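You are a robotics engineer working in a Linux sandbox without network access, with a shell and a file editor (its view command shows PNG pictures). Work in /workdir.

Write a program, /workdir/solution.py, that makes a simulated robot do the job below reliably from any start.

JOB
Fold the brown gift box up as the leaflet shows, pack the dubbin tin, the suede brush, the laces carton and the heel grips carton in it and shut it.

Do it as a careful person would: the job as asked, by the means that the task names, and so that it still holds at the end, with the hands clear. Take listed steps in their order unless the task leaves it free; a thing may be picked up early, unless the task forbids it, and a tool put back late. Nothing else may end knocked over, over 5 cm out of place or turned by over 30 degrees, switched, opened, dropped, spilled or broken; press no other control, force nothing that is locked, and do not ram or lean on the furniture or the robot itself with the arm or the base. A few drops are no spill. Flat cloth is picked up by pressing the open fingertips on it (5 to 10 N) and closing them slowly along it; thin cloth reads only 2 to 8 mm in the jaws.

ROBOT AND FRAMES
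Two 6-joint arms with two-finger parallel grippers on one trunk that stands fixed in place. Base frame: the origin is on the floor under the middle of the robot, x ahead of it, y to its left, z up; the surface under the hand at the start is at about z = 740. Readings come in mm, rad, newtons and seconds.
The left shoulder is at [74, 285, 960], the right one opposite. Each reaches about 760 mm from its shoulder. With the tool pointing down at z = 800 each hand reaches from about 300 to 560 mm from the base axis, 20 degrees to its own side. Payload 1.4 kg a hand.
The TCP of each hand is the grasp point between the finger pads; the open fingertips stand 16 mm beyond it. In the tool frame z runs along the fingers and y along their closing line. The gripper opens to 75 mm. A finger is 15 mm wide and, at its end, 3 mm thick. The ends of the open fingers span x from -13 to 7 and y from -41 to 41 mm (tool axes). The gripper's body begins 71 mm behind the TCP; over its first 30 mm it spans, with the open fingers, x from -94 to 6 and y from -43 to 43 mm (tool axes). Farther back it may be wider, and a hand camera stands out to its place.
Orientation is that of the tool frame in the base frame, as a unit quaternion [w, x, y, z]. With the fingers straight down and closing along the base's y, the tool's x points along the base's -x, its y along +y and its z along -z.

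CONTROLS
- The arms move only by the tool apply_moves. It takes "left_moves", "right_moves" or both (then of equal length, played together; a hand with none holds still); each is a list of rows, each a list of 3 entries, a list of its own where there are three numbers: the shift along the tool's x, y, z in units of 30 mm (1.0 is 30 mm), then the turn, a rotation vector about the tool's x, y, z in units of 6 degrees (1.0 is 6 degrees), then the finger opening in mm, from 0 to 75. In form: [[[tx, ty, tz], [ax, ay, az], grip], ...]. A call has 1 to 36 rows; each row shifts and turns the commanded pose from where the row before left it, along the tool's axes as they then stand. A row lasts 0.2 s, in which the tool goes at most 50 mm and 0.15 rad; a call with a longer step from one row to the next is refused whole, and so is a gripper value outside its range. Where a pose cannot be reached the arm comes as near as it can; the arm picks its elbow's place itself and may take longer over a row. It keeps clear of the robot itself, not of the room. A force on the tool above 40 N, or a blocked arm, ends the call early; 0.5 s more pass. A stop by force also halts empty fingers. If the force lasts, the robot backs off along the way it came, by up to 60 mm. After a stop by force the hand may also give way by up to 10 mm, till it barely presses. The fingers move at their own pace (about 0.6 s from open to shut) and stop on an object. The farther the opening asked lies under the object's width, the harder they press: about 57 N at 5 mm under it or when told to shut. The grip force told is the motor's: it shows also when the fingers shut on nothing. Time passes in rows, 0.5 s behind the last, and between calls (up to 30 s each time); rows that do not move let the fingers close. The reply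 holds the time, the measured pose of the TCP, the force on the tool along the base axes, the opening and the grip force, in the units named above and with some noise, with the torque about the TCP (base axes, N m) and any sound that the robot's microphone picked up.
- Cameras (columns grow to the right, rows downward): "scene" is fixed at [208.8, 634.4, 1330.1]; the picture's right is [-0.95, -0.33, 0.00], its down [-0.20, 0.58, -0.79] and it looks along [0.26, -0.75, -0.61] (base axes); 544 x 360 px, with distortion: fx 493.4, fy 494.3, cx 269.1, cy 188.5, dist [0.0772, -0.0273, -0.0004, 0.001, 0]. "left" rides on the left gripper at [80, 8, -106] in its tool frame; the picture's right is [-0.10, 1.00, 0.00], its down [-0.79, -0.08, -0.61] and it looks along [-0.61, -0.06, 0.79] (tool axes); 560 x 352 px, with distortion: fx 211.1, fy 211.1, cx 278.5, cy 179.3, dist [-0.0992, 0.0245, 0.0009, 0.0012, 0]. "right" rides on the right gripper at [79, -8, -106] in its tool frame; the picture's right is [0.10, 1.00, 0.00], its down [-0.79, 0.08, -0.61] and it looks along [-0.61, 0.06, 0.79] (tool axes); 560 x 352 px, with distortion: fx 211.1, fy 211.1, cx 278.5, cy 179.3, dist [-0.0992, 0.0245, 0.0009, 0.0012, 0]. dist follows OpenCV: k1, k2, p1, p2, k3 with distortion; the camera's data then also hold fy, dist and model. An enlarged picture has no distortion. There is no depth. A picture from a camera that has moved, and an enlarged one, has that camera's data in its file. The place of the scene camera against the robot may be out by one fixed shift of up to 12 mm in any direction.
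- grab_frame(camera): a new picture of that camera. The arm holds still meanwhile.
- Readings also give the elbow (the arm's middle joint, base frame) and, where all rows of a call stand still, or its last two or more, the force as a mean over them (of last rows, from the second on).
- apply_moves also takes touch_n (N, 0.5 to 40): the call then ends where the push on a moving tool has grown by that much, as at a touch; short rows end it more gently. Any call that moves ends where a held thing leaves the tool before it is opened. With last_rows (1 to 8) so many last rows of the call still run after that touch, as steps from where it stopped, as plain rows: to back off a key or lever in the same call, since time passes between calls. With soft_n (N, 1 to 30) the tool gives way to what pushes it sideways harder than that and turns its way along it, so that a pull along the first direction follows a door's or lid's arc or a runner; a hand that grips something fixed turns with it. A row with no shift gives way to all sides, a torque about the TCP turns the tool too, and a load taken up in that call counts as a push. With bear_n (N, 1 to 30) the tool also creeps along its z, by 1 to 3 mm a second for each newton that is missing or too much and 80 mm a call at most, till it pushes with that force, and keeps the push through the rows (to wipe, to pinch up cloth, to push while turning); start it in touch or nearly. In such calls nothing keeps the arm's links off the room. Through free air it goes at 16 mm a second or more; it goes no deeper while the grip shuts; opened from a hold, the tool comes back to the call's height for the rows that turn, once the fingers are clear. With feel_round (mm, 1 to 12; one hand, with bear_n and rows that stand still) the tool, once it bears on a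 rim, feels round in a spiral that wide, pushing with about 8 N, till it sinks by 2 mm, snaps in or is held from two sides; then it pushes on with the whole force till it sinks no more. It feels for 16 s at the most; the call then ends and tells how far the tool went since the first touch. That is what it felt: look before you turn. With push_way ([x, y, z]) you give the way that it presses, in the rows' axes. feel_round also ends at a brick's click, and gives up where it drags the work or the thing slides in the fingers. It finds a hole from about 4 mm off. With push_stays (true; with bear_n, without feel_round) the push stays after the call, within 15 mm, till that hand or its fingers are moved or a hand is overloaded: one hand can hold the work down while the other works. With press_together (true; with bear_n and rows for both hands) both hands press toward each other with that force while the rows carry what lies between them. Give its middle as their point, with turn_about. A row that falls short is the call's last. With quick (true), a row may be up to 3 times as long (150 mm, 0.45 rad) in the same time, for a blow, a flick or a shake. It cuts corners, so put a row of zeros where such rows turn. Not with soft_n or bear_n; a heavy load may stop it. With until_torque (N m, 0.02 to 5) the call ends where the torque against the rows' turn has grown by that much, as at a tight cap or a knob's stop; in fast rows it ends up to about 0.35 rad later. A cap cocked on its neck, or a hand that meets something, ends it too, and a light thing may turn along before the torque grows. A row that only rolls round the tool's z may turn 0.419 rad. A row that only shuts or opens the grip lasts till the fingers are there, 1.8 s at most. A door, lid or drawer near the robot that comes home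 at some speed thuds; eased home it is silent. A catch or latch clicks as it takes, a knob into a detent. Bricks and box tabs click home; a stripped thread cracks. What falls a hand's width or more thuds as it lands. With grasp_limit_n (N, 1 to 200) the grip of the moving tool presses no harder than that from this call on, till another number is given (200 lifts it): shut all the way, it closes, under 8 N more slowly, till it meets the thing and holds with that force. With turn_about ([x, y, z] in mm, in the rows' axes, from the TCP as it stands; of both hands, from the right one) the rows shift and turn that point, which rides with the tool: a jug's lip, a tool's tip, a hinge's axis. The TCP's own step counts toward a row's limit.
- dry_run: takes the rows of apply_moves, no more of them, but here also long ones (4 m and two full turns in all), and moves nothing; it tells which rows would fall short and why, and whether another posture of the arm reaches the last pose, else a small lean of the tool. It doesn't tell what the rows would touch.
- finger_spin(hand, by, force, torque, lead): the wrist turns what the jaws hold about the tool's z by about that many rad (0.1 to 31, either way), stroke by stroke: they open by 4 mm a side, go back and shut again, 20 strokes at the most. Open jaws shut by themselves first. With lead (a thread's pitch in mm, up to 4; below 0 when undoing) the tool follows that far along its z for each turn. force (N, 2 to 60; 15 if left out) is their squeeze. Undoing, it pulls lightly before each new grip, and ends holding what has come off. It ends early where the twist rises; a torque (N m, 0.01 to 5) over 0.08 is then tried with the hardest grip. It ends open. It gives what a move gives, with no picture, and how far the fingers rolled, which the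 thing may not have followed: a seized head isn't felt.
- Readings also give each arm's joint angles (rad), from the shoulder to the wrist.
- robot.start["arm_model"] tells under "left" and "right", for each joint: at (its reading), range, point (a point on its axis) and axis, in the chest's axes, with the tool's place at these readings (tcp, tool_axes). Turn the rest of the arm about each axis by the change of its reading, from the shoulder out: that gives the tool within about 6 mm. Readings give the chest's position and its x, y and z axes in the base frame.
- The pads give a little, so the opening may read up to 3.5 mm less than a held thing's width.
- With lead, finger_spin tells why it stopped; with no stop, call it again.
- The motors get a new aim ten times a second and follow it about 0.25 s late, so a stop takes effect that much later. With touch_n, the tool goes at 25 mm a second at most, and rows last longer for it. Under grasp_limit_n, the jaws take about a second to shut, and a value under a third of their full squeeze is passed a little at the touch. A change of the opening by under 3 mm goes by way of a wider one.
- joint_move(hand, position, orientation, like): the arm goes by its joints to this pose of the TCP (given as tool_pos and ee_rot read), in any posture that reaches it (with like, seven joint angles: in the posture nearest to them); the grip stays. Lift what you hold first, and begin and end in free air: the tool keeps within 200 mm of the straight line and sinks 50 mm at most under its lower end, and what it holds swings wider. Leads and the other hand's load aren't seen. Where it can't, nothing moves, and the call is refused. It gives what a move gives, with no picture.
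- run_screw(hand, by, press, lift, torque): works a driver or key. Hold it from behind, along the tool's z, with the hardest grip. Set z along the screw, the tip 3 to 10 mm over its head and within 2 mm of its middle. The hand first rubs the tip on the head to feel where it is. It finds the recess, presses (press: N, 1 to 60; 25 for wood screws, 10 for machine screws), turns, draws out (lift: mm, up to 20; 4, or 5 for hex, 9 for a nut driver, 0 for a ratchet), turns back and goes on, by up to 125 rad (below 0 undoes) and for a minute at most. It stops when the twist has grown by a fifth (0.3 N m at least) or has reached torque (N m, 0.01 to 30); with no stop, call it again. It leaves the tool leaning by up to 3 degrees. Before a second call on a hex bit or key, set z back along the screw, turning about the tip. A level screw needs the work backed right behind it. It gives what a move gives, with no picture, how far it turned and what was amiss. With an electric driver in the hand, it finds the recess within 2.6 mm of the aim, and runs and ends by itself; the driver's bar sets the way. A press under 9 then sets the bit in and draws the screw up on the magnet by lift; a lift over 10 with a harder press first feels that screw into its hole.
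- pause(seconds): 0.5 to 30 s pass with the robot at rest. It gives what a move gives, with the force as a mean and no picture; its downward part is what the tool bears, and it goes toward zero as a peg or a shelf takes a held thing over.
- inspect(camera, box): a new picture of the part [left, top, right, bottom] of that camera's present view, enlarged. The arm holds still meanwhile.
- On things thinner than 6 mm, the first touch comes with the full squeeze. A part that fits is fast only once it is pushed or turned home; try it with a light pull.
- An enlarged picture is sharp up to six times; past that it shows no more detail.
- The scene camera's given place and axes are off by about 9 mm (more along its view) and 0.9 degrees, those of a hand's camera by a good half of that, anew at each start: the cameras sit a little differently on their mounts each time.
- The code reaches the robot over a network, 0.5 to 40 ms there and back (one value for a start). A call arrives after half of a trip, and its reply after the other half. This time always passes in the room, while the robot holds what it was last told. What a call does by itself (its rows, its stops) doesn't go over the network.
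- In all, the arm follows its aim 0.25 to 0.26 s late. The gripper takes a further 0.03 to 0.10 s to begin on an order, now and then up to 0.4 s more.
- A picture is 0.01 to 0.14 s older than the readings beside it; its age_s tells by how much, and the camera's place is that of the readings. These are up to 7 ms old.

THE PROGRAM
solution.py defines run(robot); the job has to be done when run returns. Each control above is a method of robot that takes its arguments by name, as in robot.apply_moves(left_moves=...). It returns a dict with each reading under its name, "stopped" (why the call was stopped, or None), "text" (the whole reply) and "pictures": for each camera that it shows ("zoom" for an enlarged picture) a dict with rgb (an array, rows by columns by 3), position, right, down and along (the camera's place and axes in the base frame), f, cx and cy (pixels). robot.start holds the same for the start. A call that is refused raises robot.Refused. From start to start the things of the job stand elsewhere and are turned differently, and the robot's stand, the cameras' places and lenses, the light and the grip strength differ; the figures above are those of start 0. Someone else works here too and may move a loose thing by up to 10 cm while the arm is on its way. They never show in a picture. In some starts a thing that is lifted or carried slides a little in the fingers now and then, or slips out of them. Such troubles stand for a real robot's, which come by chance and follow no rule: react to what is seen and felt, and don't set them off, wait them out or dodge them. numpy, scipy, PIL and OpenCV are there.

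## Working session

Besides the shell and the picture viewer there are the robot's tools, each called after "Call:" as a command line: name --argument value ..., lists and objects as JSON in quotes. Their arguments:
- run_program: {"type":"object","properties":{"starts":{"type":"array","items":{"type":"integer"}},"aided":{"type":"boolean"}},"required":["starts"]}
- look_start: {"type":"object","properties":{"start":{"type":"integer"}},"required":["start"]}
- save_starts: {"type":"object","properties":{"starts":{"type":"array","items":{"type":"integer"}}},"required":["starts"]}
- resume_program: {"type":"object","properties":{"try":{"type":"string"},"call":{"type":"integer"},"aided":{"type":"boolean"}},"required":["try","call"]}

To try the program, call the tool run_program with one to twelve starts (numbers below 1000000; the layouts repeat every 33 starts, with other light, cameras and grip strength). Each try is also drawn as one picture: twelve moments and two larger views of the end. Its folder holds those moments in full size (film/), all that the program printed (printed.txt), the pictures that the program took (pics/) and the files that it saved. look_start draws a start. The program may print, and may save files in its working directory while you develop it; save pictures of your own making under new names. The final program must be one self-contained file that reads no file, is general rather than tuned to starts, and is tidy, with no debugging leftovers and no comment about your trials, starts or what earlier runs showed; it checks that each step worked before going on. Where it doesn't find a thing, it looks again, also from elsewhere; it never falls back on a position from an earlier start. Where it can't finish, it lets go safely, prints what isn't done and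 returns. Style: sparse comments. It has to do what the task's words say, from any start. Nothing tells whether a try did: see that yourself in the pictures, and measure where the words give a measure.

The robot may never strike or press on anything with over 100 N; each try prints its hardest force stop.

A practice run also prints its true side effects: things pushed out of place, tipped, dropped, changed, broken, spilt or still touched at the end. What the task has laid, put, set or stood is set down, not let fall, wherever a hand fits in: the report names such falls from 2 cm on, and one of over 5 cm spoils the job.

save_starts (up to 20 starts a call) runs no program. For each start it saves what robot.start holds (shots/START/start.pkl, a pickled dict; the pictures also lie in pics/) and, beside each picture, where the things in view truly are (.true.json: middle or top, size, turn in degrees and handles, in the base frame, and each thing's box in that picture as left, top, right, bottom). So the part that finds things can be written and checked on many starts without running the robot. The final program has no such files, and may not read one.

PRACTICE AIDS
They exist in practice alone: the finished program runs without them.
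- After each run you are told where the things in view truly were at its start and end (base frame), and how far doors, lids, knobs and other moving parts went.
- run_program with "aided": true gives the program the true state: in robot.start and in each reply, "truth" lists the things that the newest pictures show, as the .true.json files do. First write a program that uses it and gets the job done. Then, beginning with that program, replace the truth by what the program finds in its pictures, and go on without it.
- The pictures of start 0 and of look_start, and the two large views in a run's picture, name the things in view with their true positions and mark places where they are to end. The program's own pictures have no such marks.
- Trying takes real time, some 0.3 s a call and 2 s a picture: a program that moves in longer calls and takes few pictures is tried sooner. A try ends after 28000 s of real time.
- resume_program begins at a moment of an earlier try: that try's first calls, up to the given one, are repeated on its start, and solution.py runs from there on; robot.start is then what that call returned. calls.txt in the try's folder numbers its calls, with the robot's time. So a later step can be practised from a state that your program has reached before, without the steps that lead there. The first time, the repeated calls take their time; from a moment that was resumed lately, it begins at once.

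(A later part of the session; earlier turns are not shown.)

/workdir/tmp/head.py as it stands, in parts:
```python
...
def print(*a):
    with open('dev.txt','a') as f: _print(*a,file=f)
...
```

View /workdir/tmp/m.png

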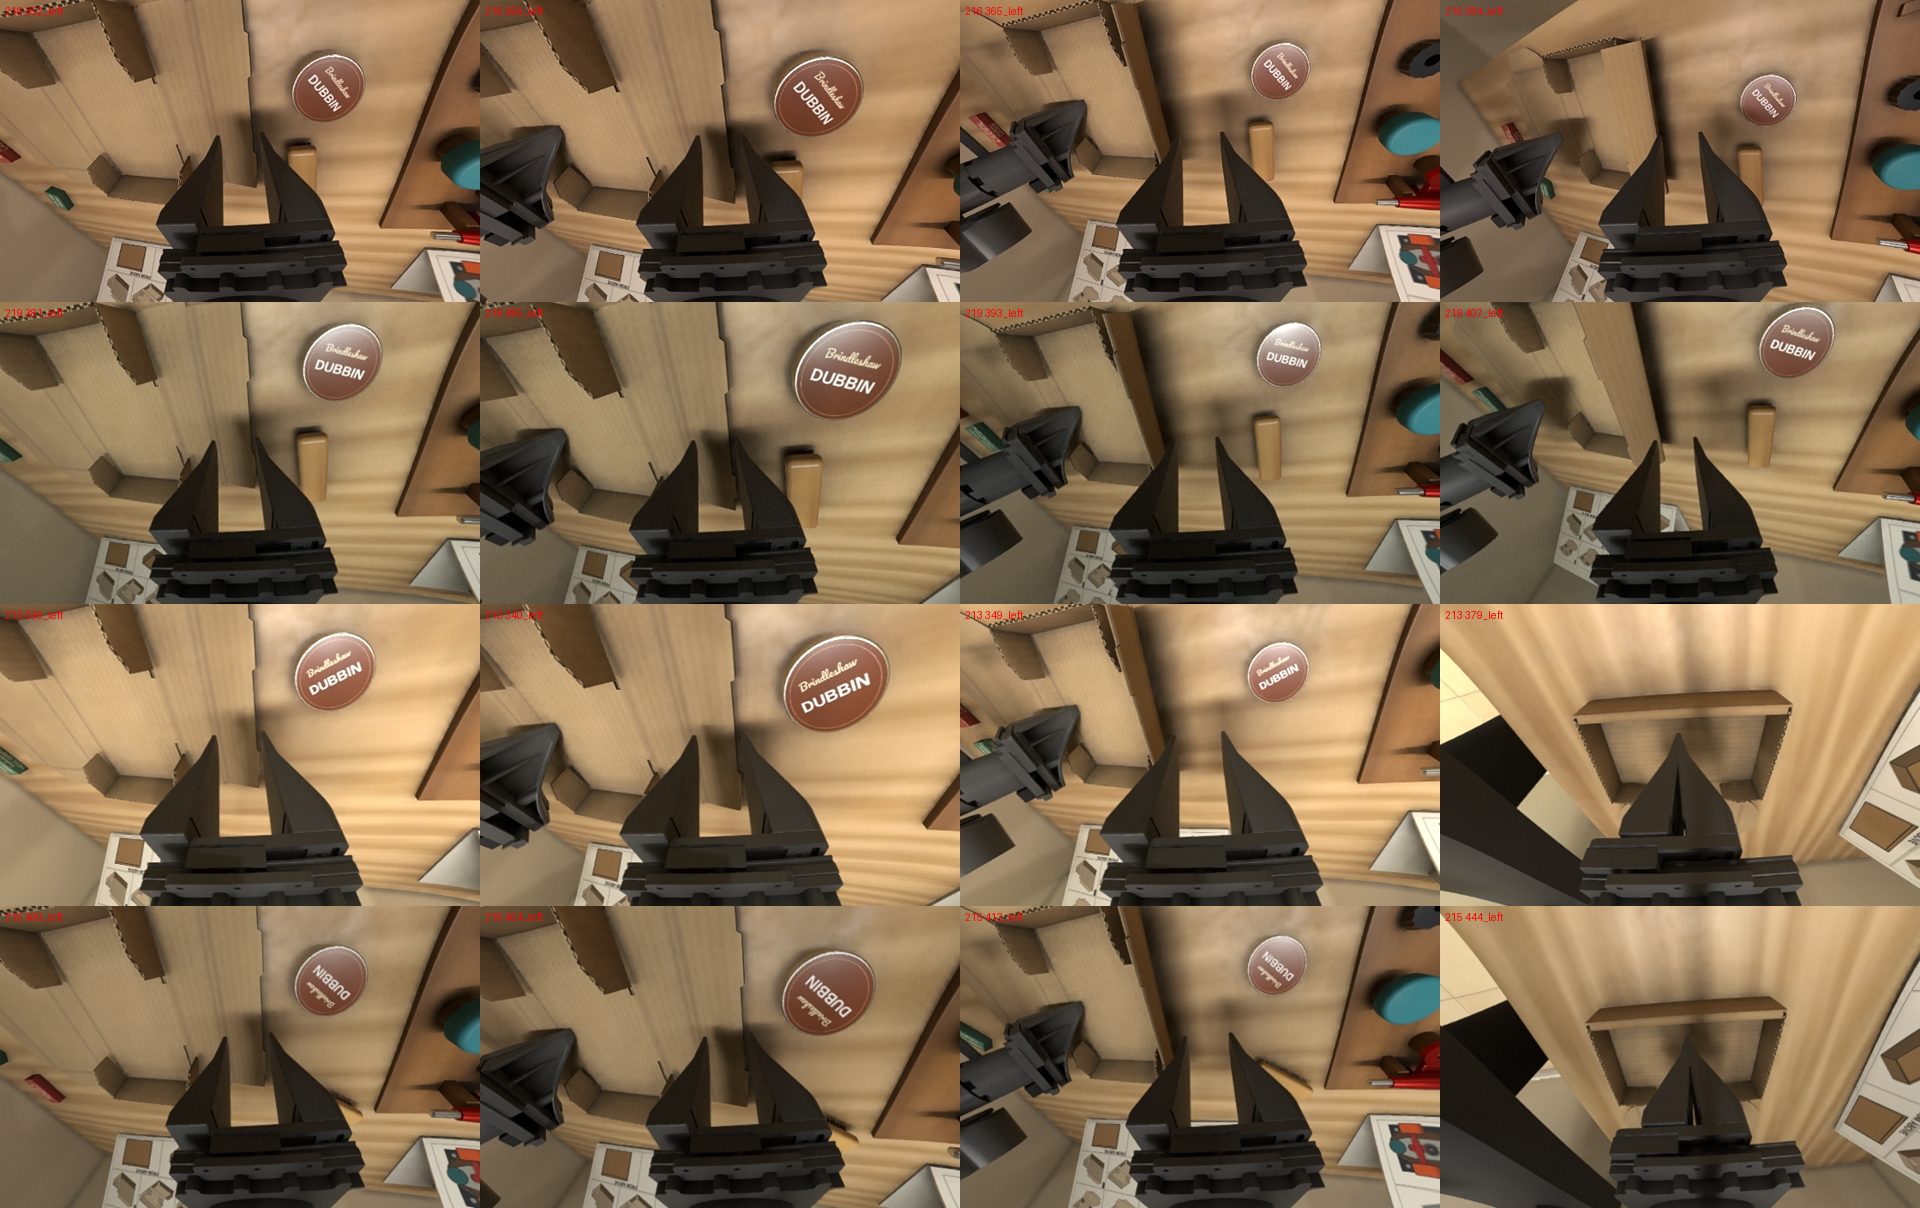

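```bash
cd /workdir; ls -d runs/08[0-4]_* | tr '\n' ' '; echo; for d in runs/08[1-4]_*; do echo $d; grep -h "swept\|upright\|pressed\|^ *tuck\|squeezed" $d/dev.txt 2>/dev/null | head -12 | cut -c1-190; done | head -150
```

```text
runs/080_start75 runs/081_start84 runs/081_start86 runs/081_start88 runs/081_start89 runs/081_start90 runs/081_start93 runs/081_start94 runs/081_start95 runs/081_start96 runs/081_start97 runs/082_start100 runs/082_start101 runs/082_start113 runs/082_start117 runs/082_start118 runs/082_start121 runs/082_start125 runs/082_start127 runs/082_start98 runs/082_start99 runs/083_start131 runs/083_start132 runs/083_start133 runs/083_start134 runs/083_start138 runs/083_start143 runs/083_start147 runs/083_start151 runs/083_start158 runs/083_start160 runs/084_start164 runs/084_start165 runs/084_start167 runs/084_start170 runs/084_start171 runs/084_start173 runs/084_start178 runs/084_start179 runs/084_start184 runs/084_start190 runs/084_start191 runs/084_start194 
runs/081_start84
404 swept at [-27.1   1.4  68.4] err [13.5  1.4  3.2] F [ -7.1 -10.1   6.6] w 32.3 0.1 box[412, -30, 741]y261t0 iw=14 wt=42 Rbe=85 fw=92 Lbe=78 Lfe=100 Rfe=106 Rs=83
413 pressed at [-49.1  -1.6  41.6] err [-6.9 -1.6  0.1] F [-3.6  1.1 27.5] w 29.7 2.5 box[412, -30, 741]y261t0 wt=72 iw=9 fw=92 Rbe=85 Lfe=110 Lbe=78 Rfe=110 Rs=84
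415 pressed at [-48.2   0.4  42.4] err [-9.7  0.4  0.9] F [-6.2 -3.3 26.6] w 33.0 1.7 box[412, -30, 741]y261t0 wt=76 fw=92 iw=9 Rbe=85 Lfe=110 Lbe=78 Rfe=110 Rs=86
417 pressed at [-47.9   0.6  41.8] err [-14.1   0.6   0.3] F [-6.7 -4.3 26.3] w 38.5 2.3 box[412, -30, 741]y261t0 wt=79 fw=92 iw=8 Rbe=85 Lfe=110 Lbe=78 Rfe=111 Rs=87
439 pressed at [-42.7   0.3   7.8] err [ -0.5   0.3 -33.7] F [ 3.5  6.4 15.3] w 28.8 0.0 box[412, -30, 741]y261t0 fw=90 iw=55 wt=98 Lfe=90 Rbe=85 Rfe=91 Lbe=78 Rs=91 Ls=91
445 squeezed at [-64.9   2.3   6.2] err [-0.9  2.3 -5.3] F [ 3.4  4.7 -0.5] w 8.8 18.4 box[413, -28, 741]y261t0 fw=90 iw=110 wt=70 Lfe=90 Rbe=85 Rfe=90 Lbe=78 Rs=88 Ls=88
628 swept at [189.6 -39.7 115.4] err [-7.1  0.3  0.3] F [ 2.3  0.1 -4.1] w 59.6 1.1 box[413, -30, 741]y261t0 flap=66 Lfe=90 iw=88 fw=89 wt=91 Ls=89 Lbe=78 lid=28 Rw=90 bw=18
runs/081_start86
371 swept at [-26.6   5.3  66.5] err [14.   5.3  1.3] F [-5.1 -7.9  4.9] w 31.9 0.3 box[403, -24, 741]y264t0 iw=12 wt=49 Rbe=84 fw=91 Lbe=83 Lfe=96 Rs=84 Rfe=96 Ls=83
377 pressed at [-47.4   0.2  41.3] err [-5.1  0.2 -0.2] F [-3.9 -1.1 27.1] w 29.6 2.9 box[403, -24, 741]y264t0 wt=63 iw=27 fw=91 Rbe=84 Lfe=100 Rfe=103 Lbe=83 Rs=84 Ls=84
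379 pressed at [-46.7   2.   41.9] err [-8.2  2.   0.4] F [-5.8 -2.1 25.9] w 33.1 2.2 box[403, -24, 741]y264t0 wt=67 iw=26 fw=91 Rbe=84 Lfe=100 Rfe=103 Lbe=83 Rs=85 Ls=85
381 pressed at [-46.    2.1  40.9] err [-12.2   2.1  -0.6] F [-7.2 -4.3 25.9] w 38.4 1.8 box[403, -24, 741]y264t0 wt=71 fw=91 iw=26 Rbe=84 Lfe=101 Rfe=103 Lbe=83 Rs=87 Ls=86
388 squeezed at [-64.    1.6   5.2] err [ 0.   1.6 -6.3] F [ 5.9  9.6 -1.3] w 8.4 50.1 box[403, -23, 741]y264t0 fw=90 iw=109 wt=71 Rbe=84 Lfe=90 Rfe=90 Lbe=83 Rs=88 Ls=88
579 swept at [189.5 -42.1 119.6] err [-7.1 -2.1  4.5] F [ 2.9  1.1 -4.7] w 60.0 0.4 box[396, -6, 744]y260t1 flap=53 Ls=88 Lfe=90 iw=98 Lbe=83 fw=89 wt=81 Rw=91 lid=13 bw=31
589 swept at [ 23.  -38.7 151. ] err [0.9 1.3 0.2] F [ 9.2 -7.2 -1.1] w 60.0 0.2 box[399, -6, 741]y259t0 flap=53 Ls=88 Lfe=90 Lbe=90 iw=98 fw=89 wt=81 bw=91 lid=22 Rw=91
runs/081_start88
runs/081_start89
297 swept at [-26.6 -18.7  66.4] err [14.  -0.7  1.2] F [-6.4 -9.6  5.3] w 31.9 0.4 box[429, 2, 741]y262t0 iw=12 wt=45 Rbe=84 fw=91 Lbe=83 Rfe=100 Rs=83 Lfe=97
303 pressed at [-46.5 -16.   40.2] err [-4.3  2.  -1.3] F [-3.4  2.2 27.3] w 29.5 3.9 box[429, 2, 741]y262t0 wt=67 iw=12 fw=92 Rfe=108 Rbe=84 Lbe=83 Lfe=107 Rs=83 Ls=83
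305 pressed at [-45.9 -13.9  40.5] err [-7.4  4.1 -1. ] F [-6.9 -2.  27.3] w 33.9 2.3 box[429, 2, 741]y262t0 wt=72 iw=12 fw=92 Rfe=109 Rbe=84 Lbe=83 Lfe=108 Rs=85 Ls=85
307 pressed at [-45.4 -13.7  37.4] err [-11.6   4.3  -4.1] F [-6.8 -3.6 24.7] w 38.2 1.8 box[429, 2, 741]y262t0 wt=86 fw=92 iw=8 Rfe=110 Rbe=84 Lbe=83 Lfe=109 Rs=90 Ls=90
330 pressed at [-43.4  -9.6   7.8] err [ -1.2  -9.6 -33.7] F [ 4.2  4.4 13.6] w 28.6 0.1 box[429, 3, 741]y262t0 fw=90 iw=55 wt=98 Rfe=90 Lfe=90 Lbe=83 Rbe=84 Ls=91
336 squeezed at [-65.   -5.6   6.8] err [-1.  -5.6 -4.7] F [ 5.3  7.2 -2.6] w 8.7 35.6 box[430, 4, 741]y262t0 fw=90 iw=110 wt=70 Rfe=90 Lfe=90 Lbe=83 Rbe=84 Ls=90
503 swept at [188.4   3.  119.5] err [-8.3  3.   4.4] F [ 3.2 -0.1 -3.2] w 60.1 1.1 box[430, 0, 741]y261t0 flap=71 Rs=89 Rfe=90 iw=88 fw=89 wt=91 Rbe=84 lid=18 bw=28 Lw=87
513 swept at [ 18.5  -1.5 146. ] err [ 6.3 -1.5 -1.4] F [ 8.  -8.5 -0.6] w 60.1 0.3 box[430, -1, 741]y261t0 flap=60 Rs=89 Rfe=90 iw=88 fw=89 Rbe=90 wt=91 lid=26 bw=91 Rw=88
runs/081_start90
367 swept at [-24.3   1.5  66. ] err [16.3  1.5  0.8] F [-6.7 -9.4  4.9] w 32.3 0.2 box[413, -30, 741]y264t0 iw=12 wt=52 Rbe=85 fw=92 Lbe=78 Lfe=103 Rfe=100 Rs=83 Ls=79
376 pressed at [-53.2  -2.9  41.2] err [-11.   -2.9  -0.3] F [-5.1  2.2 28.7] w 29.4 1.8 box[413, -30, 741]y264t0 wt=73 iw=7 fw=92 Rbe=85 Lfe=111 Lbe=78 Rfe=112 Rs=84
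378 pressed at [-52.1  -0.6  42.5] err [-13.6  -0.6   1. ] F [-6.6 -4.8 28. ] w 33.8 1.2 box[413, -30, 741]y264t0 wt=77 fw=92 iw=6 Rbe=85 Lfe=111 Lbe=78 Rfe=112 Rs=85
380 pressed at [-51.4  -0.4  42.7] err [-17.6  -0.4   1.2] F [-8.6 -4.5 28.4] w 37.8 0.9 box[413, -30, 741]y264t0 wt=79 fw=92 iw=6 Rbe=85 Lfe=112 Lbe=78 Rfe=113 Rs=86
401 pressed at [-40.8   1.2   8.5] err [  1.5   1.2 -33. ] F [ 3.6  2.6 16.9] w 32.2 0.1 box[414, -29, 741]y264t0 iw=51 fw=88 wt=97 Lfe=90 Rbe=85 Rfe=90 Lbe=78 Rs=90 Ls=90
407 squeezed at [-64.8   2.8   6.7] err [-0.8  2.8 -4.8] F [ 7.   9.3 -0.6] w 8.5 40.5 box[414, -29, 741]y264t0 fw=90 iw=111 wt=70 Lfe=90 Rbe=85 Rfe=90 Lbe=78 Rs=88 Ls=88
629 swept at [190.1 -44.8 115.2] err [-6.6 -4.8  0.1] F [ 2.9 -0.  -5.7] w 59.8 0.4 box[395, -23, 741]y263t0 flap=59 Lfe=90 Ls=89 iw=87 fw=89 wt=92 Lbe=78 Rw=91 lid=32 bw=17
639 swept at [ -2.9 -37.4 140.8] err [-2.3  2.6 -1.1] F [ 8.3 -7.5 -0.8] w 59.7 0.0 box[395, -24, 741]y263t0 Lfe=90 Ls=89 iw=87 fw=89 wt=92 Lbe=78 bw=3 Rfe=90 Rs=89 Rbe=85
649 swept at [ -3.4 -38.6 140. ] err [21.5  1.4 12.8] F [ 8.4 -6.4 -0.3] w 59.7 0.0 box[395, -26, 741]y263t0 Lfe=90 Ls=89 iw=87 fw=89 wt=92 Lbe=78 bw=4 Rfe=90 Rs=89 Rbe=84
659 swept at [ -3.8 -39.6 140. ] err [22.2  0.4 13.5] F [ 7.8 -7.1 -1.2] w 59.7 0.0 box[396, -28, 741]y263t0 Lfe=90 Ls=89 iw=87 fw=89 wt=92 Lbe=78 bw=6 Rfe=90 Rs=89 Rbe=84
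runs/081_start93
391 swept at [-29.6   3.6  66.2] err [11.   3.6  1. ] F [ -4.9 -10.1   5.3] w 31.9 0.2 box[421, 24, 741]y264t0 iw=12 wt=44 fw=93 Rbe=85 Lbe=82 Lfe=103 Rfe=108 Rs=81
400 pressed at [-49.2   1.   43.6] err [-7.   1.   2.1] F [-3.1 -0.7 28. ] w 29.6 3.0 box[421, 25, 741]y264t0 wt=67 iw=7 fw=94 Rbe=85 Lbe=82 Lfe=117 Rfe=119 Rs=80
402 pressed at [-48.3   2.3  44.8] err [-9.8  2.3  3.3] F [-5.1 -0.4 27.9] w 33.1 2.0 box[421, 25, 741]y264t0 wt=69 iw=7 fw=94 Rbe=85 Lbe=82 Lfe=118 Rfe=120 Rs=81
404 pressed at [-47.6   3.5  45.3] err [-13.8   3.5   3.8] F [-6.3 -4.4 27.8] w 38.4 1.5 box[421, 24, 741]y264t0 wt=71 fw=93 iw=7 Rbe=85 Lbe=82 Lfe=118 Rfe=120 Rs=82
426 pressed at [-49.8 -17.6  47.7] err [-7.5  0.4  6.2] F [-7.1 -1.  30. ] w 28.9 3.3 box[421, 25, 741]y264t0 wt=63 iw=14 fw=92 Rfe=101 Lbe=82 Rbe=85 Lfe=101 Ls=83 Rs=83
428 pressed at [-49.2 -16.7  46.7] err [-10.7   1.3   5.2] F [-7.2 -1.9 28.3] w 33.4 2.2 box[421, 25, 741]y264t0 wt=69 iw=15 fw=91 Rfe=102 Lbe=82 Rbe=85 Lfe=102 Ls=85 Rs=85
430 pressed at [-48.4 -16.5  42.9] err [-14.7   1.5   1.4] F [-7.9 -2.9 24.9] w 38.4 0.8 box[421, 25, 741]y265t0 wt=86 fw=91 iw=11 Rfe=103 Lbe=82 Rbe=85 Lfe=103 Ls=90 Rs=90
482 pressed at [-38.6  -9.4   8.1] err [  3.7   8.6 -33.4] F [ 0.8 -0.8 14.9] w 28.9 0.0 box[420, 28, 741]y265t0 fw=90 iw=54 wt=98 Rfe=91 Lbe=82 Rbe=85 Lfe=91 Rs=91 Ls=91
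488 squeezed at [-62.6  -9.    4. ] err [ 1.4  9.  -7.5] F [ 3.9  5.9 -3.5] w 8.4 59.3 box[421, 30, 741]y264t0 fw=90 iw=106 wt=74 Rfe=90 Lbe=82 Rbe=85 Lfe=90 Rs=89 Ls=90
715 swept at [187.5 -39.9 115.9] err [-9.2  0.1  0.8] F [ 1.6  1.1 -5.5] w 59.7 0.6 box[408, 54, 744]y257t2 flap=54 Ls=89 Lfe=90 iw=87 Lbe=83 fw=89 wt=92 Rw=94 lid=14 bw=32
    self.mark(hand, "swept")  #dev
runs/081_start94
353 swept at [-25.5   2.1  66.9] err [15.1  2.1  1.8] F [-3.6 -6.3  6. ] w 31.7 0.4 box[399, 22, 741]y256t0 iw=12 wt=50 fw=92 Rbe=84 Lbe=74 Lfe=102 Rfe=103 Rs=81 Ls=80
362 pressed at [-48.7  -2.1  45.6] err [-6.5 -2.1  4.1] F [-5.  -0.3 28.8] w 29.1 2.1 box[399, 23, 741]y256t0 wt=72 iw=6 fw=93 Rbe=84 Lbe=74 Lfe=116 Rfe=116 Rs=83 Ls=83
364 pressed at [-48.8  -1.8  45.1] err [-10.3  -1.8   3.6] F [-6.4 -0.7 29.2] w 33.3 2.3 box[399, 23, 741]y256t0 wt=74 fw=92 iw=6 Rbe=84 Lbe=74 Lfe=116 Rfe=117 Rs=84 Ls=84
366 pressed at [-48.7  -1.   44.4] err [-14.9  -1.    2.9] F [-6.7 -4.5 29.4] w 38.5 2.3 box[399, 23, 741]y256t0 wt=77 fw=92 iw=6 Rbe=84 Lbe=74 Lfe=116 Rfe=117 Rs=85 Ls=85
387 pressed at [-52.   -0.8  47. ] err [-9.8 -0.8  5.5] F [-6.5  2.6 30.7] w 29.1 2.2 box[399, 23, 741]y256t0 wt=71 fw=91 iw=6 Lbe=74 Rbe=84 Lfe=104 Rfe=102 Ls=84 Rs=85
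389 pressed at [-51.8  -0.6  45.8] err [-13.4  -0.6   4.3] F [-7.7  0.3 30. ] w 33.5 1.6 box[399, 23, 741]y256t0 wt=77 fw=91 iw=6 Lbe=74 Rbe=84 Lfe=105 Rfe=102 Ls=86 Rs=86
391 pressed at [-50.7   0.5  44. ] err [-16.9   0.5   2.5] F [-7.7 -1.3 28.8] w 37.7 1.1 box[399, 23, 741]y256t0 wt=88 fw=91 iw=4 Lbe=74 Rbe=84 Lfe=105 Rfe=103 Ls=89 Rs=89
400 squeezed at [-64.4   1.   10. ] err [-0.4  1.  -1.5] F [ 1.9  8.9 -2.2] w 8.6 40.9 box[400, 26, 741]y256t0 fw=90 iw=109 wt=71 Lfe=90 Rfe=90 Lbe=74 Rbe=84 Ls=88 Rs=88
537 swept at [188.1   0.8 119.7] err [-8.6  0.8  4.6] F [ 2.4  0.1 -5.8] w 59.8 0.1 box[396, 32, 741]y254t0 flap=58 Ls=89 Lfe=90 iw=89 fw=89 Lbe=74 wt=90 bw=14 lid=32 Rfe=90
runs/081_start95
389 swept at [-26.    0.1  69.1] err [14.6  0.1  3.9] F [ -5.9 -10.6   4.7] w 32.2 0.1 box[418, 14, 741]y263t0 iw=13 wt=43 Rbe=84 fw=91 Lbe=83 Lfe=97 Rfe=98 Rs=82
398 pressed at [-44.4  -0.6  42.3] err [-2.2 -0.6  0.8] F [-3.5  1.4 25.8] w 29.9 3.2 box[418, 14, 741]y263t0 wt=64 iw=19 fw=92 Rbe=84 Lfe=108 Lbe=83 Rfe=109 Rs=83
400 pressed at [-43.4   1.2  39.6] err [-4.9  1.2 -1.9] F [-3.7 -2.9 24.3] w 33.4 2.3 box[418, 14, 741]y263t0 wt=77 iw=18 fw=92 Rbe=84 Lfe=108 Lbe=83 Rfe=109 Rs=88 Ls=88
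402 pressed at [-43.1   1.3  38.8] err [-9.4  1.3 -2.7] F [-5.5 -1.4 23.1] w 38.6 2.1 box[418, 14, 741]y263t0 wt=80 fw=92 iw=18 Rbe=84 Lfe=108 Lbe=83 Rfe=109 Rs=90 Ls=89
408 squeezed at [-64.2   2.    3.5] err [-0.2  2.  -8. ] F [4.5 8.5 0.3] w 8.7 24.7 box[418, 15, 741]y263t0 fw=90 iw=110 wt=70 Lfe=90 Rbe=84 Rfe=90 Lbe=83 Rs=88 Ls=88
607 swept at [187.5 -42.3 119.8] err [-9.2 -2.3  4.7] F [ 2.5 -1.2 -4.3] w 60.0 0.8 box[417, 15, 741]y262t0 flap=60 Lfe=90 iw=98 Ls=89 fw=89 wt=81 Lbe=83 lid=15 Rw=88 bw=32
617 swept at [ 25.8 -41.2 150.3] err [ 3.4 -1.2 -0.6] F [ 9.4 -7.1 -0.7] w 60.0 0.6 box[417, 14, 741]y262t0 flap=60 Lfe=90 iw=98 Ls=89 fw=89 wt=81 Lbe=90 lid=22 bw=91 Rw=88
runs/081_start96
324 swept at [-27.1   0.4  65.4] err [13.5  0.4  0.2] F [-6.4 -8.7  5. ] w 32.8 0.2 box[397, 4, 741]y261t0 iw=20 wt=40 fw=92 Rbe=84 Lbe=78 Lfe=100 Rfe=101 Rs=82 Ls=82
333 pressed at [-47.8   0.5  42. ] err [-5.6  0.5  0.5] F [-4.8  0.5 28.2] w 29.9 2.9 box[397, 5, 741]y261t0 wt=62 iw=20 fw=92 Lfe=107 Rbe=84 Lbe=78 Rfe=108 Rs=83 Ls=83
335 pressed at [-46.8   2.5  42.2] err [-8.4  2.5  0.7] F [-5.7 -3.3 27.6] w 33.3 2.1 box[397, 5, 741]y261t0 wt=66 iw=20 fw=92 Lfe=107 Rbe=84 Lbe=78 Rfe=109 Rs=84 Ls=84
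337 pressed at [-46.6   2.8  41.6] err [-12.8   2.8   0.1] F [-6.9 -4.4 27.2] w 38.6 1.7 box[397, 5, 741]y261t0 wt=70 fw=92 iw=19 Lfe=108 Rbe=84 Lbe=78 Rfe=109 Rs=85 Ls=85
359 pressed at [-42.    3.7   9.2] err [  0.2   3.7 -32.3] F [ 2.2  6.1 13.8] w 29.0 0.2 box[397, 5, 741]y261t0 fw=91 iw=54 wt=98 Lfe=91 Rbe=84 Rfe=91 Lbe=78 Rs=91 Ls=91
365 squeezed at [-64.8   5.7   6.7] err [-0.8  5.7 -4.8] F [ 3.2  7.1 -2.5] w 8.7 37.3 box[398, 7, 741]y261t0 fw=90 iw=108 wt=72 Lfe=90 Rbe=84 Rfe=90 Lbe=78 Rs=88 Ls=88
542 swept at [188.1  -3.4 114.1] err [-8.6 -3.4 -1. ] F [ 2.4 -0.4 -5. ] w 60.0 0.6 box[401, 12, 742]y258t0 flap=55 Ls=89 Lfe=90 iw=88 fw=89 wt=90 Lbe=78 lid=30 bw=19 Lw=92
551 swept at [ 14.7  -1.7 147.6] err [12.9 -1.7  4.6] F [ 7.3 -7.6 -2.2] w 60.0 0.1 box[402, 11, 741]y257t0 Ls=89 Lfe=90 iw=89 fw=89 wt=90 Lbe=78 bw=5 Rfe=90 Rbe=84 Rs=89
561 swept at [ 18.7  -4.8 148.3] err [44.3 -4.8 21.6] F [ 6.  -7.  -1.5] w 60.0 0.0 box[403, 9, 741]y258t0 Ls=89 Lfe=90 iw=89 fw=89 wt=90 Lbe=78 bw=8 Rfe=90 Rbe=84 Rs=89
runs/081_start97
420 swept at [-27.    1.1  68.5] err [13.6  1.1  3.3] F [ -9.4 -11.6   6.3] w 32.5 0.5 box[432, -57, 741]y264t0 iw=32 wt=28 fw=93 Rbe=84 Lbe=83 Lfe=102 Rfe=113 Rs=81 Ls=75
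429 pressed at [-50.4  -5.6  45.4] err [-8.2 -5.6  3.9] F [-4.   1.1 28.5] w 29.8 2.7 box[432, -57, 741]y264t0 wt=44 iw=25 fw=96 Rbe=84 Lbe=83 Lfe=115 Rfe=128 Rs=78 Ls=76
431 pressed at [-49.4  -3.1  46.8] err [-10.9  -3.1   5.3] F [-5.4 -5.7 26.3] w 33.2 2.1 box[432, -57, 741]y264t0 wt=48 iw=24 fw=96 Rbe=84 Lbe=83 Lfe=117 Rfe=124 Rs=78 Ls=77
433 pressed at [-48.9  -3.2  46.1] err [-15.2  -3.2   4.6] F [-6.3 -4.5 27.7] w 38.5 2.3 box[432, -57, 741]y264t0 wt=51 fw=95 iw=23 Rbe=84 Lbe=83 Lfe=118 Rfe=122 Rs=77 Ls=78
455 pressed at [-49.4 -22.1  42.2] err [-7.1 -4.1  0.7] F [-4.   0.6 27.7] w 29.2 3.2 box[432, -57, 741]y264t0 wt=44 iw=39 fw=92 Rfe=102 Rbe=84 Lbe=83 Lfe=100 Rs=80
457 pressed at [-48.2 -19.7  43.1] err [-9.7 -1.7  1.6] F [-6.1 -3.8 28.1] w 33.8 1.9 box[432, -57, 741]y264t0 wt=49 iw=40 fw=92 Rfe=103 Rbe=84 Lbe=83 Lfe=101 Rs=82
459 pressed at [-47.2 -20.   41.9] err [-13.4  -2.    0.4] F [-8.6 -3.7 28.3] w 38.0 1.8 box[432, -57, 741]y264t0 wt=53 fw=92 iw=38 Rfe=103 Rbe=84 Lbe=83 Lfe=102 Rs=82
480 pressed at [-51.5  -6.9  46. ] err [-9.2 -6.9  4.5] F [-3.5  2.4 29.3] w 30.0 3.1 box[432, -56, 741]y264t0 wt=54 iw=37 fw=92 Rbe=84 Rfe=101 Lfe=100 Lbe=83 Rs=83
482 pressed at [-50.2  -5.2  47.3] err [-11.8  -5.2   5.8] F [-7.  -5.3 27.5] w 33.2 2.1 box[432, -56, 741]y264t0 wt=58 fw=92 iw=36 Rbe=84 Rfe=102 Lfe=100 Lbe=83 Rs=84
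484 pressed at [-50.2  -6.1  46.1] err [-16.4  -6.1   4.6] F [-6.2  0.7 27.4] w 38.5 1.7 box[432, -56, 741]y264t0 wt=60 fw=91 iw=36 Rbe=84 Rfe=102 Lfe=100 Lbe=83 Rs=84
506 pressed at [-47.  -23.9  41.7] err [-4.8 -5.9  0.2] F [-3.3  1.  27.9] w 29.5 2.8 box[433, -56, 741]y264t0 wt=55 iw=41 fw=92 Rfe=100 Rbe=84 Lbe=83 Lfe=99 Rs=84
508 pressed at [-45.7 -20.8  42.7] err [-7.2 -2.8  1.2] F [-6.  -3.5 27.3] w 34.0 2.2 box[433, -56, 741]y264t0 wt=56 fw=91 iw=52 Rfe=99 Rbe=84 Lbe=83 Lfe=98 Rs=85
runs/082_start100
319 swept at [-24.    1.6  52.1] err [ 16.6   1.6 -13.1] F [ -5.6 -10.6   1. ] w 31.6 0.0 box[423, -22, 741]y265t0 Lbe=83 Rbe=85 Lfe=69 Rfe=85 Ls=84 Rs=83 wt=1
328 pressed at [-55.9 -10.1   6.9] err [-13.7 -10.1 -34.6] F [ 0.8  6.3 18. ] w 28.2 0.0 box[423, -22, 741]y265t0 wt=1 iw=-1 Rfe=85 Lbe=83 Rbe=85 Lfe=69 Ls=84 Rs=83
334 squeezed at [-67.8   1.2   5. ] err [-3.8  1.2 -6.5] F [ 5.1 10.1 -1.9] w 0.0 39.6 box[423, -22, 741]y265t0 wt=1 iw=-1 Lfe=69 Rfe=85 Lbe=83 Rbe=85 Ls=84 Rs=83
393 swept at [-27.5   1.1  67.4] err [13.1  1.1  2.2] F [-7.5 -9.5  5.7] w 32.0 0.8 box[422, -28, 741]y265t0 iw=55 wt=11 fw=91 Rbe=84 Lbe=82 Lfe=92 Rfe=92 Rs=82 Ls=75
403 pressed at [-65.7 -20.9   4.2] err [-23.5 -20.9 -37.3] F [ 0.7  7.2 18. ] w 28.6 0.0 box[422, -28, 741]y265t0 fw=47 wt=4 iw=30 Rfe=85 Rbe=84 Lbe=82 Lfe=71 Rs=82 Ls=72
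410 squeezed at [-69.7 -16.9  12.9] err [ -5.7 -16.9   1.4] F [1.6 2.1 0.8] w 2.0 50.7 box[422, -26, 741]y265t0 fw=91 wt=-4 bw=1 iw=11 Rfe=96 Rbe=84 Lbe=82 Lfe=93 Rs=81 Ls=72
427 pressed at [-47.4  -3.2  42.6] err [-5.2 -3.2  1.1] F [-3.5  1.3 28.5] w 30.3 3.3 box[421, -38, 741]y264t0 wt=17 iw=66 fw=94 Lbe=82 Rbe=84 Lfe=104 Rfe=116 Ls=76 Rs=80
429 pressed at [-45.4  -0.8  43.4] err [-7.  -0.8  1.9] F [-5.4 -5.4 27.7] w 33.7 2.6 box[421, -38, 741]y264t0 wt=21 iw=67 fw=94 Lbe=82 Rbe=84 Lfe=106 Rfe=114 Ls=78 Rs=80
431 pressed at [-44.9  -0.8  42.8] err [-11.1  -0.8   1.3] F [-4.9 -3.1 26.5] w 38.1 2.3 box[421, -38, 741]y264t0 wt=23 iw=67 fw=94 Lbe=82 Rbe=84 Lfe=107 Rfe=113 Ls=78 Rs=80
440 pressed at [-40.7  -3.8  15.5] err [  1.6  -3.8 -26. ] F [ 0.6  1.1 18.6] w 29.6 6.0 box[421, -38, 741]y264t0 iw=106 fw=90 wt=37 Rfe=92 Lbe=82 Lfe=92 Rbe=84 Ls=84 Rs=84
446 squeezed at [-63.8  -1.8  -0. ] err [  0.2  -1.8 -11.5] F [6.8 9.2 0. ] w 8.2 51.1 box[422, -36, 741]y264t0 fw=91 iw=122 wt=57 Rfe=90 Lbe=82 Lfe=90 Rbe=84 Ls=87 Rs=87
461 pressed at [-34.2 -22.6  50.4] err [ 8.1 -4.6  8.9] F [ 1.5  4.3 28.8] w 27.9 0.0 box[423, -35, 741]y264t0 iw=84 wt=40 fw=71 Rfe=92 Rbe=84 Lbe=82 Rs=91 Lfe=89 Ls=90
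runs/082_start101
266 swept at [-24.2   0.4  67.3] err [16.4  0.4  2.2] F [ -6.6 -10.2   4. ] w 32.4 0.1 box[426, -26, 741]y265t0 iw=14 wt=44 Rbe=85 fw=92 Lbe=83 Lfe=101 Rfe=106 Rs=82 Ls=78
272 pressed at [-46.6  -2.9  40.8] err [-4.4 -2.9 -0.7] F [-3.4  0.7 28.2] w 29.7 2.4 box[426, -26, 741]y265t0 wt=70 iw=13 fw=92 Rbe=85 Lbe=83 Lfe=109 Rfe=110 Rs=84 Ls=84
274 pressed at [-45.1  -0.6  38.1] err [-6.6 -0.6 -3.4] F [-4.2 -0.5 24.7] w 32.9 2.4 box[426, -26, 741]y265t0 wt=86 fw=92 iw=10 Rbe=85 Lfe=109 Lbe=83 Rfe=110 Rs=90 Ls=90
276 pressed at [-45.   -0.6  37.5] err [-11.2  -0.6  -4. ] F [-6.3 -4.6 25.6] w 38.3 1.5 box[426, -26, 741]y265t0 wt=88 fw=92 iw=10 Rbe=85 Lfe=109 Lbe=83 Rfe=110 Rs=92 Ls=91
285 pressed at [-43.8  -0.2   4.5] err [ -1.5  -0.2 -37. ] F [ 2.3  2.3 14.9] w 28.9 0.7 box[427, -26, 741]y265t0 fw=90 iw=57 wt=98 Lfe=90 Rfe=91 Rbe=85 Lbe=82 Rs=91 Ls=90
293 squeezed at [-67.4   1.    2.8] err [-3.4  1.  -8.7] F [1.3 1.2 0. ] w 8.6 34.7 box[427, -21, 741]y265t0 fw=90 iw=111 wt=70 Lfe=90 Rbe=85 Rfe=90 Lbe=82 Rs=88 Ls=88
313 pressed at [-41.7 -21.9  48.8] err [ 0.5 -3.9  7.3] F [-1.8  1.2 29.8] w 29.2 0.0 box[427, -20, 741]y265t0 iw=57 wt=64 fw=56 Rfe=88 Lbe=82 Rbe=85 Lfe=88 Rs=90 Ls=90
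315 pressed at [-37.9 -19.4  51.3] err [ 0.5 -1.4  9.8] F [-2.3 -1.  27.9] w 32.7 0.0 box[427, -20, 741]y265t0 iw=57 wt=65 fw=56 Rfe=88 Lbe=82 Rbe=85 Lfe=88 Rs=90 Ls=90
317 pressed at [-33.7 -19.2  52.6] err [ 0.1 -1.2 11.1] F [-3.6 -3.  28.4] w 37.0 0.0 box[427, -20, 741]y265t0 iw=56 wt=65 fw=55 Rfe=88 Lbe=82 Rbe=85 Lfe=88 Rs=90 Ls=90
326 pressed at [-36.6 -22.6  49.8] err [ 5.7 -4.6  8.3] F [-1.4  0.8 29. ] w 28.4 0.0 box[427, -20, 741]y266t0 iw=62 wt=60 fw=58 Rfe=91 Lbe=82 Rbe=84 Lfe=89 Rs=90 Ls=90
328 pressed at [-32.2 -20.2  52.3] err [ 6.3 -2.2 10.8] F [-2.7 -4.6 26.9] w 32.7 0.1 box[427, -20, 741]y266t0 iw=62 wt=60 fw=57 Rfe=90 Lbe=82 Rbe=84 Lfe=88 Rs=90 Ls=90
330 pressed at [-28.1 -19.9  53.5] err [ 5.7 -1.9 12. ] F [-2.9 -4.9 27.9] w 36.7 0.1 box[427, -20, 741]y266t0 iw=62 wt=60 fw=57 Rfe=90 Lbe=82 Rbe=84 Rs=90 Lfe=88 Ls=90
runs/082_start113
393 swept at [-26.6  -1.   66.7] err [13.9 -1.   1.5] F [-5.5 -7.6  4.3] w 32.0 0.5 box[388, -36, 741]y260t0 iw=12 wt=48 fw=91 Rbe=84 Lbe=82 Lfe=99 Rfe=98 Rs=82
403 pressed at [-70.6  19.3   4.3] err [-28.3  19.3 -37.2] F [-3.1  1.3 16.2] w 29.1 0.7 box[388, -36, 741]y260t0 fw=39 wt=28 iw=2 Lfe=83 Rbe=84 Lbe=82 Rfe=84 Rs=81
409 squeezed at [-66.3  13.7  13.9] err [-2.3 13.7  2.4] F [3.4 7.4 0.3] w 2.1 57.1 box[388, -35, 741]y260t0 fw=90 wt=9 iw=-4 Lfe=90 Rbe=84 Lbe=82 Rfe=90 Ls=83 Rs=80
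426 pressed at [-50.6   0.3  39.6] err [-8.3  0.3 -1.9] F [-4.4 -0.  27.5] w 30.2 2.0 box[388, -34, 741]y260t0 wt=73 iw=10 fw=92 Rbe=84 Lfe=113 Lbe=82 Rfe=112 Rs=85
428 pressed at [-49.4   2.6  41.2] err [-10.9   2.6  -0.3] F [-6.6 -2.  26.3] w 33.5 1.8 box[388, -34, 741]y260t0 wt=76 iw=10 fw=92 Rbe=84 Lfe=114 Lbe=82 Rfe=112 Rs=86
430 pressed at [-48.9   2.9  40.3] err [-15.1   2.9  -1.2] F [-7.9 -4.3 26.1] w 38.7 1.1 box[388, -34, 741]y260t0 wt=79 fw=92 iw=10 Rbe=84 Lfe=114 Lbe=82 Rfe=113 Rs=87
439 pressed at [-48.2  -2.6   6. ] err [ -6.   -2.6 -35.5] F [ 1.8  2.9 13.2] w 28.9 0.8 box[389, -34, 741]y260t0 fw=90 iw=56 wt=98 Lfe=91 Rbe=84 Rfe=91 Lbe=82 Rs=92 Ls=92
445 squeezed at [-65.6  -0.7   3.8] err [-1.6 -0.7 -7.7] F [ 4.4  6.4 -0.2] w 8.6 56.6 box[389, -34, 741]y259t0 fw=90 iw=110 wt=71 Lfe=90 Rbe=84 Rfe=90 Lbe=82 Rs=88
693 swept at [190.   -4.6 116.2] err [-6.7 -4.6  1. ] F [ 3.9 -0.6 -4.5] w 60.3 0.9 box[395, -10, 741]y255t0 flap=56 Ls=89 iw=89 Lfe=90 fw=89 wt=90 lid=15 Lbe=82 bw=30 Rw=89
703 swept at [ 29.9  -0.5 151.6] err [ 2.7 -0.5 -0.7] F [ 9.  -6.7 -0.7] w 60.1 0.5 box[396, -12, 741]y255t0 flap=56 Ls=89 iw=89 Lfe=90 fw=89 wt=90 lid=19 Lbe=90 bw=91 Lw=94
runs/082_start117
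378 swept at [-29.    5.3  67.7] err [11.6  5.3  2.5] F [-5.8 -8.4  5.2] w 32.2 0.1 box[410, -31, 741]y260t0 iw=12 wt=46 fw=92 Rbe=85 Lbe=82 Lfe=103 Rfe=104 Rs=82 Ls=80
387 pressed at [-58.6  13.    6.4] err [-16.4  13.  -35.1] F [-2.   2.5 19.7] w 28.5 0.1 box[410, -31, 741]y260t0 fw=44 wt=37 iw=6 Lfe=83 Rbe=85 Lbe=82 Rfe=84 Rs=80 Ls=79
394 squeezed at [-64.   14.1  16.1] err [ 0.  14.1  4.6] F [1.5 4.7 1.8] w 2.5 27.5 box[410, -30, 741]y260t0 fw=87 wt=10 iw=-5 Lfe=89 Rbe=85 Lbe=82 Rfe=89 Ls=79 Rs=80
412 pressed at [-45.8  -7.8  40.9] err [-3.6 -7.8 -0.6] F [-3.3  0.6 28.2] w 29.4 2.6 box[409, -39, 741]y259t0 wt=70 iw=7 fw=93 Rbe=85 Rs=83 Lfe=115 Rfe=115 Lbe=82 Ls=83
414 pressed at [-45.4  -5.7  42.3] err [-6.9 -5.7  0.8] F [-6.  -1.6 28.2] w 33.8 2.0 box[409, -39, 741]y259t0 wt=74 fw=92 iw=7 Rbe=85 Rs=84 Lfe=116 Rfe=116 Lbe=82 Ls=84
416 pressed at [-44.8  -5.1  42.4] err [-11.   -5.1   0.9] F [-7.8 -3.8 27.6] w 38.1 2.1 box[409, -39, 741]y259t0 wt=76 fw=92 iw=6 Rbe=85 Rs=85 Lfe=116 Rfe=116 Lbe=82 Ls=85
424 pressed at [-41.6  -9.9   7.5] err [  0.6  -9.9 -34. ] F [ 3.5  3.9 14.3] w 29.1 0.7 box[409, -39, 741]y259t0 fw=90 iw=57 wt=98 Rbe=85 Rfe=90 Rs=91 Lfe=90 Ls=91 Lbe=82
430 squeezed at [-61.   -5.2   4.9] err [ 3.  -5.2 -6.6] F [ 6.   5.7 -5.1] w 8.4 57.5 box[410, -38, 741]y259t0 fw=90 iw=110 wt=70 Rbe=85 Rfe=90 Rs=90 Lfe=90 Ls=90 Lbe=82
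595 swept at [187.2 -40.8 117. ] err [-9.5 -0.8  1.9] F [ 1.9 -1.3 -4.9] w 60.1 0.6 box[405, -16, 742]y254t0 flap=54 Ls=89 iw=88 Lfe=90 fw=89 wt=91 Lbe=83 lid=13 Rw=91 bw=34
605 swept at [ 30.3 -39.4 149.8] err [-0.3  0.6 -3.3] F [ 8.8 -6.2 -0.1] w 60.1 0.8 box[406, -17, 741]y254t0 flap=54 Ls=89 iw=88 Lfe=90 fw=89 Lbe=90 wt=90 bw=91 lid=18 Rw=91
runs/082_start118
363 swept at [-25.2   2.7  67. ] err [15.4  2.7  1.8] F [ -7.6 -10.3   4. ] w 32.5 0.1 box[409, -41, 741]y267t0 iw=13 wt=48 fw=93 Rbe=85 Lbe=84 Lfe=104 Rfe=110 Rs=82 Ls=78
372 pressed at [-36.3  24.7  53.7] err [ 5.9 24.7 12.2] F [-2.5  0.6 31.9] w 28.7 0.0 box[409, -41, 741]y267t0 iw=-5 wt=22 fw=92 Lfe=96 Rbe=85 Lbe=84 Ls=74 Rs=81 Rfe=98
375 pressed at [-55.2  17.    8.7] err [-16.8  17.  -32.8] F [-3.1 -2.9  9.8] w 32.8 0.4 box[409, -41, 741]y267t0 fw=45 wt=33 iw=3 Lfe=70 Rbe=85 Lbe=84 Rfe=84 Rs=81 Ls=73
382 squeezed at [-64.1  14.1  15.8] err [-0.1 14.1  4.3] F [6.3 9.9 2.3] w 2.2 53.1 box[409, -40, 741]y267t0 fw=89 wt=9 iw=-5 Lfe=90 Rbe=85 Lbe=84 Rfe=89 Rs=80 Ls=71
399 pressed at [-53.3  -9.   41.1] err [-11.1  -9.   -0.4] F [-4.8  1.3 30.5] w 29.6 1.9 box[409, -42, 741]y267t0 wt=62 iw=3 fw=97 Rbe=85 Lbe=84 Lfe=123 Rfe=131 Rs=77 Ls=76
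401 pressed at [-51.2  -6.7  42.5] err [-12.7  -6.7   1. ] F [-7.7 -5.  28.6] w 32.9 1.6 box[409, -42, 741]y267t0 wt=64 fw=97 iw=3 Rbe=85 Lbe=84 Lfe=125 Rfe=128 Rs=76 Ls=77
403 pressed at [-51.   -6.6  42.1] err [-17.3  -6.6   0.6] F [-8.8 -5.1 29.4] w 38.0 1.0 box[409, -42, 741]y267t0 wt=65 fw=97 iw=2 Rbe=85 Lbe=84 Lfe=126 Rfe=128 Rs=76 Ls=77
412 pressed at [-51.4  -9.6  39.8] err [-9.2 -9.6 -1.7] F [-3.9  0.4 28.7] w 29.8 1.7 box[409, -42, 741]y267t0 wt=76 iw=8 fw=92 Rbe=85 Lbe=84 Lfe=111 Rfe=111 Rs=85 Ls=85
414 pressed at [-49.4  -7.1  41.2] err [-11.   -7.1  -0.3] F [-6.9 -3.3 26.3] w 33.1 1.8 box[409, -42, 741]y267t0 wt=79 fw=92 iw=8 Rbe=85 Lbe=84 Lfe=111 Rfe=112 Rs=86 Ls=86
416 pressed at [-49.   -6.9  39.8] err [-15.3  -6.9  -1.7] F [-6.2 -3.1 26.9] w 38.4 1.6 box[409, -42, 741]y267t0 wt=89 fw=92 iw=6 Rbe=85 Lbe=84 Lfe=112 Rfe=112 Rs=91 Ls=91
425 pressed at [-45.7  -6.8   7.7] err [ -3.5  -6.8 -33.8] F [ 4.4  4.8 14.5] w 29.5 1.2 box[409, -42, 741]y267t0 fw=90 iw=56 wt=98 Lfe=90 Rbe=85 Rfe=91 Lbe=84 Rs=91 Ls=91
```

```bash
cd /workdir; for s in 211 212 213 214 215 216 217 218 219 220; do ./py - <<E
calls=[l.split() for l in open('runs/086_start$s/calls.txt') if l[0].isdigit()]
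D=[(c[3][0],round(float(c[1])-float(calls[i-1][1]),1)) for i,c in enumerate(calls)]
k=[i for i,d in enumerate(D) if d[0]=='p' and 5.3<d[1]<5.7][-1]
print($s,' '.join((d[0] if d[0]!='a' else '')+str(d[1]) for d in D[k:k+52]))
E
done; head -c 600 runs/086_start216/calls.txt; grep -n "def mark" -A22 src/*.py | cut -c1-220
```

```text
211 p5.5 3.3 g0.0 2.8 0.9 0.7 0.7 5.3 2.3 2.1 2.1 p12.5 3.9 1.5 0.7 0.7 0.7 5.4 2.6 2.3 2.7 p20.5 3.6 1.5 1.3 3.1 4.3 2.7 g0.0 3.4 2.9 g0.0 1.6 0.6 0.8 0.7 4.1 2.5 g0.0 4.0 3.3 g0.0 1.8 g0.0 1.1 1.5 6.3 2.5 2.3 1.9 2.8 g0.0
212 p5.5 3.3 g0.0 2.8 0.8 0.7 0.8 5.3 2.4 2.1 2.1 p12.5 4.0 2.0 0.7 0.7 5.3 2.1 2.4 3.2 5.3 2.8 g0.0 4.7 g0.0 0.9 2.7 1.0 g0.0 1.6 0.9 0.7 0.7 5.1 2.2 2.3 2.7 p20.6 3.6 1.5 1.6 3.1 4.3 2.8 g0.0 3.0 j0.8 2.9 g0.0 1.5 0.7 4.1
213 p5.5 3.4 g0.0 2.6 0.7 0.8 0.7 5.4 2.3 2.1 2.2 p12.5 3.9 1.6 0.7 0.8 5.2 2.1 2.3 2.8 p20.5 3.8 1.5 1.3 3.1 4.4 2.7 g0.0 3.3 2.9 g0.0 1.5 0.7 0.8 0.7 4.1 2.6 g0.0 4.0 3.6 g0.0 1.7 g0.0 1.1 0.8 0.7 0.8 1.5 6.3 2.2 3.0 p4.5
214 p5.5 3.4 g0.0 2.8 0.8 0.7 0.8 5.4 2.4 2.2 2.1 p12.6 3.9 2.1 0.8 0.7 0.8 5.1 2.7 2.4 2.7 p20.6 3.7 1.6 1.3 3.2 4.4 2.7 g0.1 3.3 2.9 g0.1 1.5 0.7 0.8 0.7 4.2 2.6 g0.0 4.3 3.3 g0.0 1.7 g0.0 1.3 0.7 0.8 0.9 1.6 6.3 2.8 2.3
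215 p5.5 3.4 g0.0 2.6 0.8 0.7 0.8 5.3 2.4 2.1 2.2 p12.5 4.0 1.5 0.8 0.7 0.8 5.2 2.1 2.4 2.7 p20.6 4.0 1.6 1.3 3.2 4.3 2.8 g0.0 3.3 3.0 g0.0 1.5 0.7 0.7 0.8 4.1 2.6 g0.0 4.3 3.4 g0.0 1.6 g0.0 1.1 0.8 0.7 0.8 1.5 6.4 2.5 2.0
216 p5.5 3.4 g0.0 2.1 0.8 0.7 0.8 5.1 2.4 2.1 2.8 p20.5 3.5 1.6 1.3 3.2 4.4 2.7 g0.0 2.9 g0.0 3.1 2.8 1.2 g0.0 2.3 0.7 0.7 5.2 2.2 0.9 1.7 2.3 2.8 5.3 2.8 g0.0 j2.9 2.5 g0.1 j0.9 2.9 2.8 1.1 g0.0 2.2 0.8 0.9 5.1 2.7 2.3 1.4
217 p5.6 3.3 g0.0 2.1 0.7 0.7 0.7 5.3 2.3 2.1 2.2 p12.5 3.9 2.0 5.1 3.0 2.3 2.7 p20.5 3.7 1.5 1.4 3.3 4.3 2.7 g0.0 3.5 g0.0 0.9 2.7 1.1 g0.0 2.2 5.1 2.6 2.3 2.9 p20.5 3.5 1.5 1.3 3.1 4.3 2.7 g0.0 2.9 2.9 g0.0 1.5 0.8 0.7 0.7
218 p5.5 3.3 g0.0 2.7 0.7 0.7 0.7 5.3 2.3 2.1 2.1 p12.5 4.0 2.0 0.7 0.7 0.7 5.1 2.1 2.3 2.8 p20.5 3.5 1.5 1.3 3.1 4.3 2.7 g0.0 3.1 g0.0 0.9 2.7 1.1 g0.0 1.7 0.6 0.8 0.7 5.2 2.6 2.3 2.7 p20.5 3.6 1.5 1.3 2.5 3.1 4.3 2.8 g0.0
219 p5.5 3.6 g0.0 2.2 0.7 0.8 0.8 5.3 2.3 2.2 2.7 5.3 2.8 g0.0 4.2 g0.0 0.9 2.7 1.1 g0.0 2.2 0.7 0.8 5.1 2.3 1.9 2.5 1.5 2.0 2.7 p20.5 3.6 1.5 1.4 3.1 4.3 2.8 g0.0 j1.7 1.6 g0.0 j0.8 3.0 2.7 1.1 g0.0 1.7 0.7 0.7 0.7 5.2 2.5
220 p5.5 3.3 g0.0 2.7 0.9 0.6 0.7 5.2 2.3 2.1 2.1 p12.5 3.9 2.0 0.7 0.8 0.7 5.1 2.6 2.3 3.5 1.2 p20.5 3.5 1.5 1.3 3.1 4.3 2.7 g0.0 j1.6 2.7 j0.7 2.9 g0.0 1.5 0.7 0.7 0.7 4.1 2.5 g0.0 4.2 3.5 g0.0 1.6 g0.0 1.0 0.9 0.7 0.7 1.6
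1 0.1 s grab_frame
2 0.2 s grab_frame
3 0.3 s inspect
4 9.6 s apply_moves
5 12.6 s apply_moves
6 12.6 s grab_frame
7 12.6 s grab_frame
8 25.5 s apply_moves
9 28.9 s apply_moves
10 28.9 s grab_frame
11 28.9 s grab_frame
12 34.7 s apply_moves
13 37.0 s apply_moves
14 37.1 s grab_frame
15 37.1 s grab_frame
16 42.2 s apply_moves
17 44.4 s apply_moves
18 44.4 s grab_frame
19 44.5 s grab_frame
20 52.8 s apply_moves
21 54.3 s apply_moves
22 54.4 s grab_frame
23 56.1 s apply_moves
24 56.1 s grab_frame
25 57.4 s apply_moves
26 58.2 s apply_moves
27 58.9 s apply_moves
28 59.6 s apply_moves
29 61.2 s app
```

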